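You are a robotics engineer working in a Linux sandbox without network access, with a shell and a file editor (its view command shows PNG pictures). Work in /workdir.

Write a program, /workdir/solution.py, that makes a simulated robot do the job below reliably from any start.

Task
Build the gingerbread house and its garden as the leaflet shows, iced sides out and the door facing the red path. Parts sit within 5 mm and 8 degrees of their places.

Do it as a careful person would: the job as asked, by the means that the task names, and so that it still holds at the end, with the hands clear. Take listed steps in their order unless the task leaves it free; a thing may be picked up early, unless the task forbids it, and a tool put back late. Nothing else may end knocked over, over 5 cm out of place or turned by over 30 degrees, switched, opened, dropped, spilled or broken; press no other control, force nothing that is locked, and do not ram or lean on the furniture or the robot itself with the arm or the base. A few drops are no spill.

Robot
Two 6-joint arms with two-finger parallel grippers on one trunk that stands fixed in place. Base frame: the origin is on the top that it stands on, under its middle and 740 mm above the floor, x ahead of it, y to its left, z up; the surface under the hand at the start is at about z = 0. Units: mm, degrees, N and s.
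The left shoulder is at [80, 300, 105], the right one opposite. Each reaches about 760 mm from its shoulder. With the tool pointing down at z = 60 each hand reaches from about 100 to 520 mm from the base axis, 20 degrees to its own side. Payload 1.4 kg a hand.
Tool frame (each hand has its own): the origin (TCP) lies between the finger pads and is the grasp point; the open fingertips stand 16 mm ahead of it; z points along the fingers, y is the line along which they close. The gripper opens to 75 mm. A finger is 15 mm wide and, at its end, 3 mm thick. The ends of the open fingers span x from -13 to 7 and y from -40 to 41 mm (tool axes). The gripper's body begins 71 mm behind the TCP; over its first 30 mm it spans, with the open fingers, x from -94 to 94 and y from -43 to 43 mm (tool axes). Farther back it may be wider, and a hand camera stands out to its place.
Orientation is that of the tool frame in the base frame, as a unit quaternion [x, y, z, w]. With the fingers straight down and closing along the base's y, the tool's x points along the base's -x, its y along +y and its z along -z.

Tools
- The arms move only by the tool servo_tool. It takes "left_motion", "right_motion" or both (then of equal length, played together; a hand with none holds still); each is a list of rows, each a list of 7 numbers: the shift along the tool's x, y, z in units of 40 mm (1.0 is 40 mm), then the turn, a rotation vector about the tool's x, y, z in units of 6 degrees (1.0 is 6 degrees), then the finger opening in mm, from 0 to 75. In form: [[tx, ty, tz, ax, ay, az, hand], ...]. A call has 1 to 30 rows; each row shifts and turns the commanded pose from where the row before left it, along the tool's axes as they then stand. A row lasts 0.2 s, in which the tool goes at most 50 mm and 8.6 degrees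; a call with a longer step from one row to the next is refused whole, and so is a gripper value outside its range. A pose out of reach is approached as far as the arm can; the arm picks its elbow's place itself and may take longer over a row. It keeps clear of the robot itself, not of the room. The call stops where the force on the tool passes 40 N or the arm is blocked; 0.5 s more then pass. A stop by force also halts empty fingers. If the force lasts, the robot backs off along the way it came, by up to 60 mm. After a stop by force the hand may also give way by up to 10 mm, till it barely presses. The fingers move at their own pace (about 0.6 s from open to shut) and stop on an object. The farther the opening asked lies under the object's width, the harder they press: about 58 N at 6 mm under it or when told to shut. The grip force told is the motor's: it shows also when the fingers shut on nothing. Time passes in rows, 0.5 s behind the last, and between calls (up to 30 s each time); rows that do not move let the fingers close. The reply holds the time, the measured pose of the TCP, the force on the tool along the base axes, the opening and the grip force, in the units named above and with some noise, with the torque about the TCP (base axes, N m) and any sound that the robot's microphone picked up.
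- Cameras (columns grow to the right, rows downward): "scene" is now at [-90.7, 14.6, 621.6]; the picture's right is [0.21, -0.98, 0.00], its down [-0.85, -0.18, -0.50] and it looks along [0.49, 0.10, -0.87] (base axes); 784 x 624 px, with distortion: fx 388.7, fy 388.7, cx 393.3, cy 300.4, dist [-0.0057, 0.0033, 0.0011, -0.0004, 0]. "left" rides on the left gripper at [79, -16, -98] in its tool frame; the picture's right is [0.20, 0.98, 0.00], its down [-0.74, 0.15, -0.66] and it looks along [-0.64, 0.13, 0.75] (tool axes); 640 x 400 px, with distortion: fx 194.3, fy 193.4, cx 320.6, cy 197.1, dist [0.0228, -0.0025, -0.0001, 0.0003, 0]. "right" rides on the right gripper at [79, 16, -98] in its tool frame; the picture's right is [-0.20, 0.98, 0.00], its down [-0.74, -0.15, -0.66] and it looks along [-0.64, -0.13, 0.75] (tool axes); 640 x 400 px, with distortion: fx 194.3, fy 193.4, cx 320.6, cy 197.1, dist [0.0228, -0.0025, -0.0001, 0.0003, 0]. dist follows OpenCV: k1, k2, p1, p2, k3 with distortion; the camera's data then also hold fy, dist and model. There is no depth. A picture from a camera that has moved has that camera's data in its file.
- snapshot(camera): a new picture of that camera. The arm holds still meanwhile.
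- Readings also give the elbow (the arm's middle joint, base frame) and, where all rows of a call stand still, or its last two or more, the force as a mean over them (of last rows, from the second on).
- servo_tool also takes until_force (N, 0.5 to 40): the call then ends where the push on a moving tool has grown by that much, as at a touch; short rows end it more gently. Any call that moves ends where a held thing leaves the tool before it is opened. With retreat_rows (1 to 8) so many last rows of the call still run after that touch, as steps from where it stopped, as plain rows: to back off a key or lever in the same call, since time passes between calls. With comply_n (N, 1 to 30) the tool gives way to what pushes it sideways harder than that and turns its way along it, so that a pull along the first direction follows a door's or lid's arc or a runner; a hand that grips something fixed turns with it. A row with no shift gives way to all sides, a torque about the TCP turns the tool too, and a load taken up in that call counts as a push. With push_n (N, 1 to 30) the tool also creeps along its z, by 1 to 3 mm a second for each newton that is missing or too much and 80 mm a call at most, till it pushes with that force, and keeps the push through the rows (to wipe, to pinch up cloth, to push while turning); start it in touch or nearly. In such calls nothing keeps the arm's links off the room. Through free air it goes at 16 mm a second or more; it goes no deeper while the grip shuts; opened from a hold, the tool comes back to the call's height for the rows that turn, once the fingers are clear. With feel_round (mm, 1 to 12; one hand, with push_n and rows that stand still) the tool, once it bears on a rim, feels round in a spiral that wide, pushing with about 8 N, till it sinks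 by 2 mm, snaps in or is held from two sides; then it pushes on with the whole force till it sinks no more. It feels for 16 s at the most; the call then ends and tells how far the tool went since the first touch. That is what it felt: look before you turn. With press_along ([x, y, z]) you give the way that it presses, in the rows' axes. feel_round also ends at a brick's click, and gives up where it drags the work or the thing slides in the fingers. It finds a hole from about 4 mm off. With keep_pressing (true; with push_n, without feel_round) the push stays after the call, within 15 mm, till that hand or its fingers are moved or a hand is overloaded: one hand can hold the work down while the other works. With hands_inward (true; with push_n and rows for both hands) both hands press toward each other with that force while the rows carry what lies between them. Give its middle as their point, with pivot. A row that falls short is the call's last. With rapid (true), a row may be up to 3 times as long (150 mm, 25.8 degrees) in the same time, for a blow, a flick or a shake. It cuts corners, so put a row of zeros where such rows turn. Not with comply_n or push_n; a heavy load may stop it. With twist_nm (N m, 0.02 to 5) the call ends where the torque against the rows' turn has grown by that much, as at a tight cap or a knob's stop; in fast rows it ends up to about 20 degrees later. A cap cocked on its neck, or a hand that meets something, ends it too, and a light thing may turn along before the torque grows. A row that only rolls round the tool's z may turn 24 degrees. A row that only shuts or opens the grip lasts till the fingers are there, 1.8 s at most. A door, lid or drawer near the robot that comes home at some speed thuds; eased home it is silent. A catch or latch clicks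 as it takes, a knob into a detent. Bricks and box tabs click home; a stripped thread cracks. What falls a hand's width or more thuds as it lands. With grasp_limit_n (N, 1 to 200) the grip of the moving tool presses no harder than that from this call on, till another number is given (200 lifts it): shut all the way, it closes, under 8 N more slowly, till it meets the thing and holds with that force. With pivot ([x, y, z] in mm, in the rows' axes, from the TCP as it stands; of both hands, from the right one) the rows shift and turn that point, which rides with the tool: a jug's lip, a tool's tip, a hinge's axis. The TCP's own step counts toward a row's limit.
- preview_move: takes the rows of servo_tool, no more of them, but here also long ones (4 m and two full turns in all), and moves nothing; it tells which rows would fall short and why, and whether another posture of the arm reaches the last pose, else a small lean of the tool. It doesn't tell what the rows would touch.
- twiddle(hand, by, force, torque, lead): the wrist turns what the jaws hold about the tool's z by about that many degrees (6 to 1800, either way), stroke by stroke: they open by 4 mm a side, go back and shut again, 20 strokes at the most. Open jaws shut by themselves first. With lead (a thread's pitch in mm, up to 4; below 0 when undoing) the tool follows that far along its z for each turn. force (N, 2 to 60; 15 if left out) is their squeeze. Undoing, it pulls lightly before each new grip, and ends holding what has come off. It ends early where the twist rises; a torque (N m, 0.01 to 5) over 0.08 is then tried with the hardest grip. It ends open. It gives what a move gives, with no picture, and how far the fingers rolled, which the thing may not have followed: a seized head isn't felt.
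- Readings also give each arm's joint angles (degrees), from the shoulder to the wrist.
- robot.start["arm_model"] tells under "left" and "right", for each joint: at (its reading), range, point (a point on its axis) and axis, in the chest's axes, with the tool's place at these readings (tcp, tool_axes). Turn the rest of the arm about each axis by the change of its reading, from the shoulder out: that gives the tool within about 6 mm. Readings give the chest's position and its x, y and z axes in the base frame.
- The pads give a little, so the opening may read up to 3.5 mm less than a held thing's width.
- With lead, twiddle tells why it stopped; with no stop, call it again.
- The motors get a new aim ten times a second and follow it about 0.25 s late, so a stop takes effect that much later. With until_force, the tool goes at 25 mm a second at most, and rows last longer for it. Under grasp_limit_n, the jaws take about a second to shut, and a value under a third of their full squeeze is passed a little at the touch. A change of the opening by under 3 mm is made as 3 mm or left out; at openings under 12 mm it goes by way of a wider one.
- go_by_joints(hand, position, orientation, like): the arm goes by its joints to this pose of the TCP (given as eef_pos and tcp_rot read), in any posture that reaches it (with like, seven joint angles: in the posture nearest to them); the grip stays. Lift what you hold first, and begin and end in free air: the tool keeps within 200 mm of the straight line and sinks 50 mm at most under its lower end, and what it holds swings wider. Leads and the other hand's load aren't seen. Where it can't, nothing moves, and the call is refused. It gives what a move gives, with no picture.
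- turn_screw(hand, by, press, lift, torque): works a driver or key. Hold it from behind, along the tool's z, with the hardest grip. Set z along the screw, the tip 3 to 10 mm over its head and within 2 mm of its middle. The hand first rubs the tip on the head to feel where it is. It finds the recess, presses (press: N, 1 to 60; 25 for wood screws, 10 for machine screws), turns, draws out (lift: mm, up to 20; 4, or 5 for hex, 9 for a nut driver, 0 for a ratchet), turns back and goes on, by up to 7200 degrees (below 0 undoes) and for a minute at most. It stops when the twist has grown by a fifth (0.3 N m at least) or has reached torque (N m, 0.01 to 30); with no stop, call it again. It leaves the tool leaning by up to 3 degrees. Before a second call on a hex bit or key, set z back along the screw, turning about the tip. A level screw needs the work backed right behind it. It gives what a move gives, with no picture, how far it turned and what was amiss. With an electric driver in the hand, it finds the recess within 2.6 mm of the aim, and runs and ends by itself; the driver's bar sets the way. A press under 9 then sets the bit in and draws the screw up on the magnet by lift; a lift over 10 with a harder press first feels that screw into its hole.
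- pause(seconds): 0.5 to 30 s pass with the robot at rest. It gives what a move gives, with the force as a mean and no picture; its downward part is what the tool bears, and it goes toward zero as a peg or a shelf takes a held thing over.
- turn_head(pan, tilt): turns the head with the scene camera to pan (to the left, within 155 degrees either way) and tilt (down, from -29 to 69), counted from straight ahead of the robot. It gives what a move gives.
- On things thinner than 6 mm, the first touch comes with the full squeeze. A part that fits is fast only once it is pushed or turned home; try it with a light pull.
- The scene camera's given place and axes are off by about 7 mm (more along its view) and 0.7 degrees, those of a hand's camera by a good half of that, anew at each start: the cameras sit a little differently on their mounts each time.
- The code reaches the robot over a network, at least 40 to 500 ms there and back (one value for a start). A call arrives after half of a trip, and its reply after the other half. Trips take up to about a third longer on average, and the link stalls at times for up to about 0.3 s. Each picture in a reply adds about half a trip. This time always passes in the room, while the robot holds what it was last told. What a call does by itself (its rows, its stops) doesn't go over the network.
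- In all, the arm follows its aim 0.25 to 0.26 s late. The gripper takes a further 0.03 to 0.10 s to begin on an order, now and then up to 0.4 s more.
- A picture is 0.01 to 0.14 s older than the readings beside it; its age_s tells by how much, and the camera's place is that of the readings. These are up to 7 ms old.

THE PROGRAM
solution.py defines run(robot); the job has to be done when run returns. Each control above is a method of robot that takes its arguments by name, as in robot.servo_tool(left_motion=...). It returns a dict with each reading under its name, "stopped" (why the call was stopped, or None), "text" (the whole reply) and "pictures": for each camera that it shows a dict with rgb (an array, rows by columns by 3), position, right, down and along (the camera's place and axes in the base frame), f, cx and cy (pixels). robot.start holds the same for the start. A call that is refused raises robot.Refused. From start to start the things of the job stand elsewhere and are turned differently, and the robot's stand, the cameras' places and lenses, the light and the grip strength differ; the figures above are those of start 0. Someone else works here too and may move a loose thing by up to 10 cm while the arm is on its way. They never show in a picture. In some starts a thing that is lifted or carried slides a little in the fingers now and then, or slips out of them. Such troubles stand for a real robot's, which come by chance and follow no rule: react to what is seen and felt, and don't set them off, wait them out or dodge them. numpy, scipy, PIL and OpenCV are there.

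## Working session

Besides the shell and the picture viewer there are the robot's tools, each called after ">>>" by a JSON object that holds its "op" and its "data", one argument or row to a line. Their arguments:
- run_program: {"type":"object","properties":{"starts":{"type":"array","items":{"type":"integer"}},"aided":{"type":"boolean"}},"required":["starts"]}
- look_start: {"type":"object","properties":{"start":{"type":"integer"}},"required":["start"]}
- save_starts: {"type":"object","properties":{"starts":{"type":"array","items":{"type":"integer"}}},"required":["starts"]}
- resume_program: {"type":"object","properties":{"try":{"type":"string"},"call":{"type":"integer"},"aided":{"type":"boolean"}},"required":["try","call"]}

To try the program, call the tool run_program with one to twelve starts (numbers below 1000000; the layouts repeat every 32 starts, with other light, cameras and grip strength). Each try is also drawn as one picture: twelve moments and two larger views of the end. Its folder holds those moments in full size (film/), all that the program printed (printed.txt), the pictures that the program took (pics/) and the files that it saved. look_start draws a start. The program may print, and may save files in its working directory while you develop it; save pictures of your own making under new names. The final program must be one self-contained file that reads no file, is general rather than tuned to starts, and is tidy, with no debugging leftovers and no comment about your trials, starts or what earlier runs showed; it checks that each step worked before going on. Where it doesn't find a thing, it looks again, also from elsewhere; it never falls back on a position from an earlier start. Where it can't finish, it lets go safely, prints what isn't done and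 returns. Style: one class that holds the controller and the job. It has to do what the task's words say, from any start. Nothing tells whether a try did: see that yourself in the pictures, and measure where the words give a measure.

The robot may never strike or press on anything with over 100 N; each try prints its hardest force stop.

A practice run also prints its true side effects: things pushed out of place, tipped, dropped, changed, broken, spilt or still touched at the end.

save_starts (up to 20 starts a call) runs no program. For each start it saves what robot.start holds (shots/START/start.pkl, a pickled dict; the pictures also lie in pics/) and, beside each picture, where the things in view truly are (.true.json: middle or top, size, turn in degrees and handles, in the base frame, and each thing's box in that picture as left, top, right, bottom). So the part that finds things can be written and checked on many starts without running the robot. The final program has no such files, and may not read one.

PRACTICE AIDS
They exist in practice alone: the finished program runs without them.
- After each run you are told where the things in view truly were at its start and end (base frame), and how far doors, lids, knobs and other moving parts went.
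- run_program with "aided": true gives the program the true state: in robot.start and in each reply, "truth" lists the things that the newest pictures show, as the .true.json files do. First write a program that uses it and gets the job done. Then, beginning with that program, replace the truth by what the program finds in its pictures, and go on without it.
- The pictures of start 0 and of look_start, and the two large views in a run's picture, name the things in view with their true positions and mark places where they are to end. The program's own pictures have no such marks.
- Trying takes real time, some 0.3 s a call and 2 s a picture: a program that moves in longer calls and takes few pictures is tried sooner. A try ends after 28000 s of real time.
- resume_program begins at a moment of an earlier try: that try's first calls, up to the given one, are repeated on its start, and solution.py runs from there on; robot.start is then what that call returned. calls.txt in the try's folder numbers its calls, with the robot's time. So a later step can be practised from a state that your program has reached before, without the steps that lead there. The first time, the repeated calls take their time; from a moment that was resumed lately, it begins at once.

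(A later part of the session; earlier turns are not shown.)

```bash
cd /workdir; wc -l src/*.py; ls dev runs
```

```text
  229 src/1_geometry.py
  288 src/2_shapes.py
  211 src/3_vision.py
  127 src/4_parts.py
  243 src/5_filter.py
  169 src/6_find.py
  157 src/7_motion.py
  111 src/8_plan.py
  155 src/9_job.py
 1690 total
dev:
__pycache__
a.txt
armfit.py
b.txt
ba_board.py
board_views.pkl
cal2.py
ed.py
fitjaw.py
flat.pkl
flat2.pkl
house.py
layouts.pkl
lib.py
mk.py
o2.py
ortho.py
par.sh
scale.py
starts.pkl
t1.py
t2.py
t3.py
t4.py
t5.py
t6.py
t7.py
t8.py
viz.py

runs:
002_start1
003_start0
004_start0
005_start0
006_start2
007_start2
008_start2
009_start2
010_start2
011_start2
012_start2
```

```bash
cd /workdir; cat src/1_geometry.py src/2_shapes.py
```

```text
"""Builds the gingerbread house and its garden.

Every thing has a shape, and one Kalman filter holds the poses of all things together with the errors of the
arms and cameras. Pictures feed it by fitting the shapes' edges. Units: mm and degrees; twists are in radians.
"""
import itertools
from types import SimpleNamespace as Record

import cv2
import numpy as np
from scipy.sparse.csgraph import dijkstra
from scipy.spatial.distance import cdist
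from scipy.spatial.transform import Rotation

UP = np.array([0.0, 0.0, 1.0])
DEGREE = np.pi / 180


# ---------------------------------------------------------------- poses (4 x 4 matrices, or stacks of them)

def spin(axis, degrees):
    angle = np.radians(np.asarray(degrees, float))
    i, j = {"x": (1, 2), "y": (2, 0), "z": (0, 1)}[axis]
    pose = np.zeros(angle.shape + (4, 4)) + np.eye(4)
    pose[..., i, i] = pose[..., j, j] = np.cos(angle)
    pose[..., j, i], pose[..., i, j] = np.sin(angle), -np.sin(angle)
    return pose


def shift(x, y, z):
    offset = np.stack(np.broadcast_arrays(x, y, z), -1)
    pose = np.zeros(offset.shape[:-1] + (4, 4)) + np.eye(4)
    pose[..., :3, 3] = offset
    return pose


def inverse(pose):
    return np.linalg.inv(pose)


def apply(pose, points):
    return points @ np.swapaxes(pose[..., :3, :3], -1, -2) + pose[..., None, :3, 3]


def from_twist(twist):
    pose = shift(*twist[:3])
    pose[:3, :3] = Rotation.from_rotvec(twist[3:]).as_matrix()
    return pose


def to_twist(pose):
    return np.r_[pose[:3, 3], Rotation.from_matrix(pose[:3, :3]).as_rotvec()]


def adjoint(pose):
    matrix = np.kron(np.eye(2), pose[:3, :3])
    matrix[:3, 3:] = np.cross(pose[:3, 3], pose[:3, :3].T).T
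    return matrix


def length(vectors):
    return np.linalg.norm(vectors, axis=-1)


def unit(vectors):
    return vectors / (length(vectors)[..., None] + 1e-12)


def dot(a, b):
    return (a * b).sum(-1)


def spread(mm, degrees):
    """The covariance of a twist with these standard deviations."""
    return np.diag(np.r_[np.broadcast_to(mm, 3), np.broadcast_to(degrees, 3) * DEGREE] ** 2)


def turned(covariance, pose):
    """A twist's covariance in the axes of a frame that has this pose."""
    mapping = adjoint(inverse(pose))
    return mapping @ covariance @ mapping.T


def mismatch(a, b):
    """Distance and angle between two poses."""
    twist = to_twist(inverse(a) @ b)
    return length(twist[:3]), length(twist[3:]) / DEGREE


def aligned(vector):
    """The least rotation that takes z to the vector."""
    axis = np.cross(UP, vector)
    angle = np.arctan2(length(axis), vector[2])
    return from_twist(np.r_[0, 0, 0, unit(axis + [1e-9, 0, 0]) * angle])


# ---------------------------------------------------------------- the arms

SIDES = {"left": 1, "right": -1}
UPPER_ARM, FOREARM, ELBOW_BEND, WRIST, TOOL_OFFSET, TOOL_LENGTH = 264.0, 252.3, 13.77, 74.0, 44.06, 166.3
JOINT_LOW = np.array([-148.0, -88, 2, -88, -88, -118])
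JOINT_HIGH = np.array([148.0, 118, 175, 88, 88, 118])
JOINT_REACH = np.array([7.5, 8, 6.5, 4.5, 3.5, 2.2])  # about how far a degree moves the hand
JOINT_AXES = (2, 1, 1, 1, 0, 2)
CAMERA_MOUNTS = {"left": from_twist(np.r_[78.0, -16.7, -98.1, np.radians([-34.35, -27.97, 74.73])]),
                 "right": from_twist(np.r_[78.0, 16.7, -98.1, np.radians([-29.47, -36.26, 96.87])])}
POINT_DOWN = spin("y", 180)


def link_frames(side, joints):
    """The frames of the six links and of the tool."""
    pan, shoulder, elbow, pitch, yaw, roll = np.moveaxis(joints, -1, 0)
    steps = (shift(60, 300 * side, 105) @ spin("z", pan), shift(20, 0, 0) @ spin("y", shoulder),
             shift(0, 0, UPPER_ARM) @ spin("y", elbow - ELBOW_BEND),
             shift(0, 0, FOREARM) @ spin("y", pitch + ELBOW_BEND),
             shift(0, 0, WRIST) @ spin("x", yaw), spin("z", roll), shift(TOOL_OFFSET, 0, TOOL_LENGTH))
    return list(itertools.accumulate(steps, np.matmul))


def tool_pose(side, joints):
    return link_frames(side, joints)[-1]


def solve_joints(side, pose):
    """Joint angles for tool poses; out of reach the elbow comes out straighter than it can be."""
    wrist = pose[..., :3, :] @ [-TOOL_OFFSET, 0, -TOOL_LENGTH, 1] - [60, 300 * side, 105]
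    pan = np.degrees(np.arctan2(wrist[..., 1], wrist[..., 0]))
    hand = spin("z", -pan) @ pose
    lean = np.degrees(np.arctan2(hand[..., 0, 2], hand[..., 2, 2])) % 360
    yaw = -np.degrees(np.arcsin(np.clip(hand[..., 1, 2], -1, 1)))
    roll = np.degrees(np.arctan2(hand[..., 1, 0], hand[..., 1, 1]))
    out = length(wrist[..., :2]) - 20 - WRIST * np.sin(lean * DEGREE)
    up = wrist[..., 2] - WRIST * np.cos(lean * DEGREE)
    cosine = (out ** 2 + up ** 2 - UPPER_ARM ** 2 - FOREARM ** 2) / (2 * UPPER_ARM * FOREARM)
    bend = np.arccos(np.clip(cosine, -1, 1))
    shoulder = np.degrees(np.arctan2(out, up) - np.arctan2(FOREARM * np.sin(bend), UPPER_ARM + FOREARM * np.cos(bend)))
    elbow = np.degrees(bend) + ELBOW_BEND
    return np.stack([pan, shoulder, elbow, lean - shoulder - elbow, yaw, roll], -1)


def joint_room(joints):
    """Degrees to the nearest joint limit, counting a nearly straight elbow as one."""
    room = np.minimum(joints - JOINT_LOW, JOINT_HIGH - joints).min(-1)
    return np.minimum(room, joints[..., 2] - ELBOW_BEND - 12)


def joint_twists(side, joints):
    """The twist of the tool in the base frame for one degree of each joint (6 x 6)."""
    frames = link_frames(side, joints)
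    axes = np.array([frame[:3, k] for frame, k in zip(frames, JOINT_AXES)]) * DEGREE
    return np.c_[np.cross([frame[:3, 3] for frame in frames[:6]], axes), axes].T


def gravity_torques(side, joints):
    frames = link_frames(side, joints)
    masses = ((1, 1.5, (0, 0, 132)), (2, 1.0, (0, 0, 126)), (3, 0.45, (0, 0, 37)), (4, 0.4, (0, 0, 0)),
              (5, 0.7, (9, 0, 71)))
    torques = np.zeros(6)
    for link, mass, centre in masses:
        for j in range(link + 1):
            lever = (frames[link] @ np.r_[centre, 1])[:3] - frames[j][:3, 3]
            torques[j] -= 0.00981 * mass * np.cross(lever, UP) @ frames[j][:3, JOINT_AXES[j]]
    return torques


def read_joints(hand, reply):
    """Joint angles from a reply, refined by the more finely given tool position."""
    side, given = SIDES[hand], reply[hand + "_joint angles"]
    joints = np.array([-side * given[0], given[1], given[3], given[4], -side * (given[5] - 90), -side * given[6]])
    position = tool_pose(side, joints)[:3, 3]
    slope = (adjoint(shift(*-position)) @ joint_twists(side, joints))[:3]
    return joints + slope.T @ np.linalg.solve(slope @ slope.T + 4 * np.eye(3), reply[hand + "_eef_pos"] - position)


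# Cross-sections of a finger: z, rear x, inner and outer distance from the pad's plane. Its front lies at x = 6.8.
FINGER = np.array([[16, -4.6, 0, 2.5], [4, -15.9, 0, 4.85], [-10.5, -29.9, 1, 7.4], [-30, -47.3, 2.3, 15.4],
                   [-48, -81, 5.6, 23.3], [-66, -94, 5.6, 24.8]])
FINGER_FRONT = 6.8


def finger_balls():
    """Balls (x, y from the pad's plane, z, radius) that fill one finger."""
    balls = []
    for z in (14.7, 11, 6.5, 1, -5.5, -13, -22, -33, -46, -58):
        rear, outer = (np.interp(-z, -FINGER[:, 0], FINGER[:, k]) for k in (1, 3))
        radius = outer / 2
        count = int((FINGER_FRONT - rear - 2 * radius) / max(1.2 * radius, 4.5)) + 2
        balls += [(x, radius, z, radius) for x in np.linspace(rear + radius, FINGER_FRONT - radius, count)]
    return np.array(balls)


def body_balls(side):
    """Balls (x, y, z, radius) that fill the gripper's housing, its motor and its camera."""
    balls = [(x, y, -78, 7) for x in np.linspace(-87, 4, 9) for y in np.linspace(-36, 36, 7)]
    balls += [(x, y, -65, 7) for x in np.linspace(-87, 4, 9) for y in (-29, 29)]
    balls += [(3, y, -65, 7) for y in np.linspace(-20, 20, 5)]
    balls += [(x, y, -94, 12) for x in (-80, -4) for y in (-24, -8, 8, 24)]
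    balls += [(-TOOL_OFFSET, 0, z, 34) for z in (-105, -125, -145, -166)]
    balls += [(x, -16 * side, -114, 14) for x in (5, 25, 45, 65)]
    balls += [(86, -16 * side + y, -107, 19) for y in (-6, 6)]
    return np.array(balls, float)


FINGER_BALLS = finger_balls()
BODY_BALLS = {side: body_balls(side) for side in (1, -1)}
LINK_BALLS = ((1, np.array([[0.0, 0, z, 42] for z in np.linspace(40, 230, 6)] + [[0, 0, UPPER_ARM, 55]])),
              (2, np.array([[x, 0.0, z, 42] for x, z in zip(np.linspace(-45, -5, 6), np.linspace(40, 215, 6))])),
              (3, np.array([[0.0, 0, z, 44] for z in (0, 37, 74)])))
HAND_BOUNDS = np.array([[-15, 0, -10, 50.0], [-44, 0, -70, 66], [-44, 0, -140, 40], [60, 0, -105, 52]])
POLE_BALLS = np.array([[-0.25 * z, 0, z, 34] for z in range(0, 330, 40)] + [[0, 0, -10, 54]])
BASE_BALLS = np.array([[x, 300 * side + y, -6.0, 12] for side in (1, -1) for x in (35, 55, 75, 88)
                       for y in range(-90, 91, 15)] + [[60, 300 * side, z, 54] for side in (1, -1) for z in (35, 90)])


def hand_balls(side, opening):
    finger = FINGER_BALLS + [0, opening / 2, 0, 0]
    return np.vstack([finger, finger * [1, -1, 1, 1], BODY_BALLS[side]])


def carried(pose, balls):
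    centres = apply(pose, balls[:, :3])
    return np.concatenate([centres, np.broadcast_to(balls[:, 3:], centres.shape[:-1] + (1,))], -1)


def link_balls(side, joints):
    frames = link_frames(side, joints)
    return np.concatenate([carried(frames[link], balls) for link, balls in LINK_BALLS], -2)


# ---------------------------------------------------------------- shapes

# An edge sample shows: only in silhouette; also as a fold; always as a step of colour; as a white line;
# or only in silhouette, on a round face.
OUTLINE, FOLD, MARK, LINE, ROUND = range(5)
EDGE = np.dtype([("point", float, 3), ("along", float, 3), ("face", float, 3), ("flank", float, 3),
                 ("out", float, 3), ("kind", int), ("colour", int), ("step", float)])
# Weights on log red, green and blue whose sum is higher inside a thing of that colour than around it.
CONTRASTS = {"white": (0, 0, 0.6), "black": (-0.25, -0.25, -0.25), "wood": (0.3, 0.3, 0.3), "ginger": (2, -2, 0),
             "green": (-1, 1, 0), "red": (1, -1, 0), "orange": (1.6, -0.9, -0.5), "yellow": (-0.6, 1.5, -0.8),
             "purple": (0, -0.8, 0.8), "pink": (0, -1, 1.2)}
CONTRAST_WEIGHTS = np.array(list(CONTRASTS.values()))
UPRIGHT = spin("x", 90)
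CELL, RIM = 0.5, 16.0


def edge_samples(point, along, face, flank, kind, colour, step, out=None):
    edges = np.zeros(len(point), EDGE)
    edges["point"], edges["along"], edges["face"], edges["flank"] = point, along, face, flank
    edges["out"] = unit(edges["face"] + edges["flank"]) if out is None else out
    edges["kind"], edges["colour"], edges["step"] = kind, list(CONTRASTS).index(colour), step
    return edges


def moved_edges(pose, edges):
    edges = edges.copy()
    edges["point"] = apply(pose, edges["point"])
    for name in ("along", "face", "flank", "out"):
        edges[name] = edges[name] @ pose[:3, :3].T
    return edges


def trace(line, step, closed=True):
    """Points along a flat polyline, with their directions and right-hand normals."""
    line = np.c_[np.asarray(line, float), np.zeros(len(line))]
    points, directions = [], []
    for a, b in zip(line, np.roll(line, -1, 0) if closed else line[1:]):
        count = max(1, round(length(b - a) / step))
        points.append(a + np.outer((np.arange(count) + 0.5) / count, b - a))
        directions.append(np.tile(unit(b - a), (count, 1)))
    return np.vstack(points), np.vstack(directions), np.cross(np.vstack(directions), UP)


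def box(x, y, width, height, radius=0):
    signs = np.array([(1, 1), (-1, 1), (-1, -1), (1, -1)])
    centres = [x, y] + signs * [width / 2 - radius, height / 2 - radius]
    if not radius:
        return centres
    return np.vstack([arc(*centre, radius, 90 * k, 90 * k + 90, 5) for k, centre in enumerate(centres)])


def arc(x, y, radius, start=0, end=345, count=24):
    angles = np.radians(np.linspace(start, end, count))
    return np.c_[x + radius * np.cos(angles), y + radius * np.sin(angles)]


def mirrored(half):
    """The whole outline from its right half, given from the bottom up."""
    half = np.asarray(half, float)
    return np.vstack([half, (half * [-1, 1])[::-1][half[::-1, 0] > 0]])


def distance_field(outline, holes=()):
    corner = outline.min(0) - RIM
    size = np.ceil((outline.max(0) + RIM - corner) / CELL).astype(int)
    mask = np.zeros(size[::-1], np.uint8)
    for value, line in [(1, outline)] + [(0, hole) for hole in holes]:
        cv2.fillPoly(mask, [np.round((line - corner) / CELL * 16).astype(np.int32)], value, shift=4)
    inside, outside = (cv2.distanceTransform(m, cv2.DIST_L2, 5) for m in (mask, 1 - mask))
    return corner, (outside - np.maximum(inside - 1, 0)) * CELL


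def prism(outline, low, high, colour, holes=(), bevel=0.0, step=2.0):
    """An outline drawn out along z. With a bevel, the holes' upper rims are chamfered and dark inside."""
    outline, edges = np.asarray(outline, float), []
    for line in [outline] + ([] if bevel else [hole[::-1] for hole in holes]):
        points, along, out = trace(line, step)
        edges += [edge_samples(points + UP * z, along, UP * sign, out, FOLD, colour, step)
                  for z, sign in ((high, 1), (low, -1))]
        corners = np.c_[line, np.zeros(len(line))]
        after = np.cross(unit(np.roll(corners, -1, 0) - corners), UP)
        before = np.roll(after, 1, 0)
        sharp = np.cross(before, after)[:, 2] > 0.5
        count = max(2, round((high - low) / step))
        edges += [edge_samples(corners[sharp] + UP * z, UP, before[sharp], after[sharp], FOLD, colour, step)
                  for z in np.linspace(low + 1.2, high - 1.2, count)]
    for hole in holes if bevel else ():
        points, along, out = trace(hole[::-1], step)
        slope = unit(out + UP)
        edges += [edge_samples(points + UP * high - out * bevel, along, UP, slope, OUTLINE, colour, step),
                  edge_samples(points + UP * (high - bevel), along, slope, out, MARK, colour, step, out)]
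    corner, field = distance_field(outline, holes)
    return [Record(frame=np.eye(4), corner=corner, field=field, span=(low, high))], np.concatenate(edges)


def lathe(profile, colour):
    """A profile of (radius, z), given from the bottom up, turned about z."""
    profile = np.asarray(profile, float)
    points, along, out = trace(profile, 2.0, closed=False)
    normals = np.cross(unit(np.diff(np.c_[profile, np.zeros(len(profile))], axis=0)), UP)
    rims = np.c_[profile, np.zeros(len(profile))][1:-1]
    kinds = np.where(dot(normals[:-1], normals[1:]) < 0.8, FOLD, ROUND)
    side = edge_samples(points, along, out @ spin("y", 7.5)[:3, :3], out @ spin("y", -7.5)[:3, :3], ROUND, colour, 2.0)
    rings = edge_samples(rims, UP, normals[:-1], normals[1:], kinds, colour, rims[:, 0] * 15 * DEGREE)
    edges = [moved_edges(spin("z", angle) @ UPRIGHT, np.concatenate([side, rings])) for angle in range(0, 360, 15)]
    corner, field = distance_field(mirrored(profile))
    return [Record(frame=np.eye(4), corner=corner, field=field, span=None)], np.concatenate(edges)


def icing(lines, z):
    """White lines on the face at z, which looks away from z = 0."""
    traces = [trace(line, 2.5, closed=False) for line in lines]
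    face = UP * np.sign(z)
    return [], np.concatenate([edge_samples(p + UP * z, t, face, face, LINE, "white", 2.5, n) for p, t, n in traces])


def shape(*pieces, frame=np.eye(4)):
    """Joins pieces (solids, edges), all moved by frame."""
    solids = [Record(**{**vars(solid), "frame": solid.frame @ inverse(frame)}) for piece in pieces for solid in piece[0]]
    edges = moved_edges(frame, np.concatenate([piece[1] for piece in pieces]))
    body = edges["point"][edges["kind"] != LINE]
    hull = body[np.sort(np.unique(np.round(body / 6), axis=0, return_index=True)[1])]
    return Record(solids=solids, edges=edges, hull=hull, low=body.min(0), high=body.max(0))


def surface_distance(form, points):
    """Signed distance of points, given in the shape's frame, from its surface."""
    nearest = np.full(points.shape[:-1], np.inf)
    for solid in form.solids:
        local = apply(solid.frame, points)
        flat = local[..., :2] if solid.span else np.stack([length(local[..., :2]), local[..., 2]], -1)
        cells = (flat - solid.corner) / CELL
        inner = np.clip(cells, 0, np.array(solid.field.shape[::-1]) - 1)
        index = (inner + 0.5).astype(int)
        distance = solid.field[index[..., 1], index[..., 0]] + length(cells - inner) * CELL
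        if solid.span:
            beyond = np.maximum(solid.span[0] - local[..., 2], local[..., 2] - solid.span[1])
            distance = np.where((distance > 0) & (beyond > 0), np.hypot(distance, beyond), np.maximum(distance, beyond))
        nearest = np.minimum(nearest, distance)
    return nearest


def blocks_sight(form, eye, points, depth):
    """Which points the shape hides from the eye (all in its frame); the sight line has to run that deep in it."""
    rays = eye - points
    reach = length(rays)
    rays = rays / reach[:, None] + 1e-9
    ends = (np.stack([form.low - 1, form.high + 1])[:, None] - points) / rays
    enter, leave = np.maximum(ends.min(0).max(1), 1.8), np.minimum(ends.max(0).min(1), reach)
    crossing = np.flatnonzero(enter < leave)
    hidden = np.zeros(len(points), bool)
    if len(crossing):
        ranges = np.linspace(enter[crossing], leave[crossing], 14)
        hidden[crossing] = surface_distance(form, points[crossing] + ranges[..., None] * rays[crossing]).min(0) < -depth
    return hidden


def window(x, z, size):
    h = size / 2
    return [[(x + k, z - h), (x + k, z + h)] for k in (-h, 0, h)] + [[(x - h, z + k), (x + h, z + k)] for k in (-h, 0, h)]


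def plate(half, colour, lines=(), both_sides=True):
    """A biscuit standing in the x-z plane with its shoulders at z = 0; its iced side looks along -y."""
    iced = [icing(lines, z) for z in ((3.3, -3.3) if both_sides else (3.3,)) if len(lines)]
    return shape(prism(mirrored(half), -3, 3, colour), *iced, frame=UPRIGHT)


def jaw_shape(opening):
    """The edges of both fingers' front halves, in the tool frame."""
    z, rear, inner, outer = FINGER[:5].T
    front = np.full(5, FINGER_FRONT)
    corners = [np.c_[x, y + opening / 2, z] for x, y in ((rear, inner), (front, inner), (front, outer), (rear, outer))]
    edges = []
    for k in range(4):
        ring = [corner[k:k + 2] for corner in corners]
        normals = [unit(np.cross(b[0] - a[0], a[0] - a[1])) for a, b in zip(ring, ring[1:] + ring[:1])]
        for j in range(3):
            points = np.linspace(*ring[j], 11)[1:-1]
            edges.append(edge_samples(points, unit(points[1] - points[0]), normals[j - 1], normals[j], OUTLINE, "black", 2))
    tip = np.linspace(corners[1][0], corners[2][0], 5)[1:-1]
    edges = np.concatenate(edges + [edge_samples(tip, (0, 1, 0), UP, (1, 0, 0), FOLD, "black", 2)])
    return shape(([], edges), ([], moved_edges(np.diag([1.0, -1, 1, 1]), edges)))


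TAB, PEG = 11.0, 11.0
BOARD_TOP, TRAY_TOP = 18.0, 16.0
RIDGE, PEG_FROM_RIDGE = 115.0, 47.0
GABLE_X, WALL_X, WALL_Y, FRONT_X = (88.9, -30.0), 29.45, 51.7, -88.9
TREE_X, TREE_Y, FENCE_Y = -50.7, 106.5, 52.4
LOLLIPOP_HOLES = {"orange": (76.5, 108.0), "red": (21.7, 108.1)}
GUMDROP_HOLES = {"green": (84.0, -110.1), "purple": (44.1, -110.1), "yellow": (4.2, -110.1)}
BALL, LOLLIPOP_TIP, GUMDROP_HALF = 12.4, 55.6, 14.0


def board_shape():
    slots = [box(x, 0, 7.6, 72) for x in GABLE_X] + [box(FRONT_X, 0, 7.6, 22)]
    for s in (1, -1):
        slots += [box(WALL_X, s * WALL_Y, 62, 7.6), box(TREE_X, s * TREE_Y, 7.6, 26), box(FRONT_X, s * FENCE_Y, 7.6, 36)]
    slots += [arc(x, y, 3.3, 0, 330, 12) for x, y in LOLLIPOP_HOLES.values()]
    slots += [arc(x, y, 9.5) for x, y in GUMDROP_HOLES.values()]
    solids, edges = prism(box(0, 0, 211, 275, 15), -BOARD_TOP, 0, "white", slots, bevel=1.0, step=2.5)
    rim = np.maximum(np.abs(edges["point"][:, 0]) - 100, np.abs(edges["point"][:, 1]) - 130) > 0
    edges["kind"][rim], edges["step"][rim] = OUTLINE, 0.8
    stripes = [trace(box(x, 0, 9, 18), 3) for x in (-46, -60, -74)]
    path = np.concatenate([edge_samples(p, t, UP, UP, MARK, "red", 3, n) for p, t, n in stripes])
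    return shape((solids, edges), ([], path))


def gable_shape(windows, door):
    peg = [(8.3, 0), (8.3, 7), (6, PEG), (-6, PEG), (-8.3, 7), (-8.3, 0)]
    peg = [(0.7071 * (PEG_FROM_RIDGE + a + b), RIDGE - 0.7071 * (PEG_FROM_RIDGE + a - b)) for a, b in peg]
    half = [(35, -TAB), (35, 0), (55, 0), (55, RIDGE - 55), *peg, (0, RIDGE)]
    lines = [line for spot in windows for line in window(*spot)]
    if door:
        lines.append([(15, 3), *arc(0, 29, 15, 0, 180, 7), (-15, 3)])
    return plate(half, "ginger", lines, both_sides=False)


def roof_shape():
    """Lies in the x-y plane with its long side along y, and its knob's foot at the origin."""
    y = np.linspace(-72, 72, 61)
    waves = [np.c_[s * (x + 2.7 * np.cos(y * 2 * np.pi / 19.3)), y] for x in (18.8, 36) for s in (1, -1)]
    return shape(prism(box(0, 0, 94, 158), -6, 0, "ginger", [box(0, s * 59.5, 18, 9) for s in (1, -1)], step=3),
                 lathe([(0, -1), (11, -1), (11, 17.5), (10.2, 18.6), (0, 18.6)], "pink"), icing(waves, 0.3))


def lollipop_shape(colour):
    """Stands along z, with the middle of its ball at the origin."""
    return shape(lathe(arc(0, 0, BALL, -90, 90, 13).clip([0, -99]), colour),
                 lathe([(0, -LOLLIPOP_TIP), (2.5, -LOLLIPOP_TIP), (2.5, -BALL), (0, -BALL)], "white"))


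def gumdrop_shape(colour):
    return shape(lathe([(0, -14), (7.6, -14), (8.5, -13), (8.5, 5), (8.0, 9), (6.6, 12.2), (4.5, 13.6), (0, 14)], colour))


def boughs(*spots):
    return [[(x - 4.5, z + 1.3), (x, z - 1.3), (x + 4.5, z + 1.3)] for x, z in spots]


SHAPES = {
    "board": board_shape(),
    "tray": shape(prism(box(0, 0, 300, 256, 10), -TRAY_TOP, 0, "wood", step=8)),
    "wall": plate([(30, -TAB), (30, 0), (55.5, 0), (55.5, 59)], "ginger",
                  window(25, 29, 22.5) + window(-25, 29, 22.5), both_sides=False),
    "back gable": gable_shape([(0, 37, 30)], door=False),
    "front gable": gable_shape([(0, 71, 17), (34, 31, 17), (-34, 31, 17)], door=True),
    "lower tree": plate([(12, -TAB), (12, 0), (28, 0), (28, 5), (19, 21.6), (22.3, 21.6), (13.3, 42), (16.3, 42),
                         (11, 58.3), (5.7, 58.3), (4.1, 54.5), (4.1, 30)], "green", boughs((12, 27.5), (-12, 27.5))),
    "upper tree": plate([(4.1, 30.8), (4.1, 3), (6, 0), (28, 0), (28, 6), (18.6, 22.3), (22.3, 22.3), (13.3, 42.7),
                         (16.5, 42.7), (7.8, 62.3), (10.3, 62.3), (0, 82)], "green",
                        boughs((12, 27.8), (-12, 27.8), (0, 67))),
    "fence": plate([(17, -TAB), (17, 0), (24, 0), (24, 26), (18, 34.3), (12, 26.5), (6, 34.3), (0, 26.5)], "ginger",
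                   [[(x, 4), (x, 28.5)] for x in (-18, -6, 6, 18)] + [[(-22, 14), (22, 14)]]),
    "man": plate([(10, -TAB), (10, 0), (15.5, 0), (15.5, 4), (9.3, 19), (9.3, 24), (17.5, 23.5), (20, 28), (17, 33.5),
                  *arc(0, 44.5, 9.2, -50, 90, 8).clip([0, 0])], "ginger"),
    "roof": roof_shape(),
    "leaflet": shape(prism([(0, 0), (300, 0), (300, 275), (158, 275)], -240, 240, "white", step=30), frame=UPRIGHT),
    "basket": shape(prism(box(0, 0, 280, 360), 0, 85, "white", step=30)),
    "cloths": shape(prism(box(0, 0, 260, 300), 0, 55, "white", step=30)),
    "candy stick": shape(lathe([(0, -75), (4.5, -75), (6, -73), (6, 73), (4.5, 75), (0, 75)], "white")),
    **{colour + " lollipop": lollipop_shape(colour) for colour in LOLLIPOP_HOLES},
    **{colour + " gumdrop": gumdrop_shape(colour) for colour in GUMDROP_HOLES},
}

# What each tray holds, in the tray's frame.
STOCK = {
    "rack": [(form, shift(85, y, 0)) for form, y in (("front gable", 96), ("back gable", 32), ("wall", -32), ("wall", -96))],
    "tray": [("lower tree", shift(112, 96, 0)), ("lower tree", shift(112, 32, 0)), ("upper tree", shift(112, -32, -12)),
             ("upper tree", shift(112, -96, -12)), ("fence", shift(36, 96, 0)), ("fence", shift(36, 32, 0)),
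             ("man", shift(36, -32, 0)), ("purple gumdrop", shift(-40, 32, 14)), ("green gumdrop", shift(-40, -32, 14)),
             ("candy stick", shift(-110, 0, 10) @ UPRIGHT)],
}
# What stands around the work, in the frame of the garden's tray.
SURROUNDINGS = {"leaflet": shift(168, 295, -TRAY_TOP), "basket": shift(40, -440, -TRAY_TOP),
                "cloths": shift(-235, -430, -TRAY_TOP)}


def pieces_of(form, pose):
    moved = shape((SHAPES[form].solids, SHAPES[form].edges), frame=pose)
    return moved.solids, moved.edges


SHAPES.update({"full " + name: shape(*(pieces_of(*item) for item in stock + [("tray", np.eye(4))]))
               for name, stock in STOCK.items()})
```

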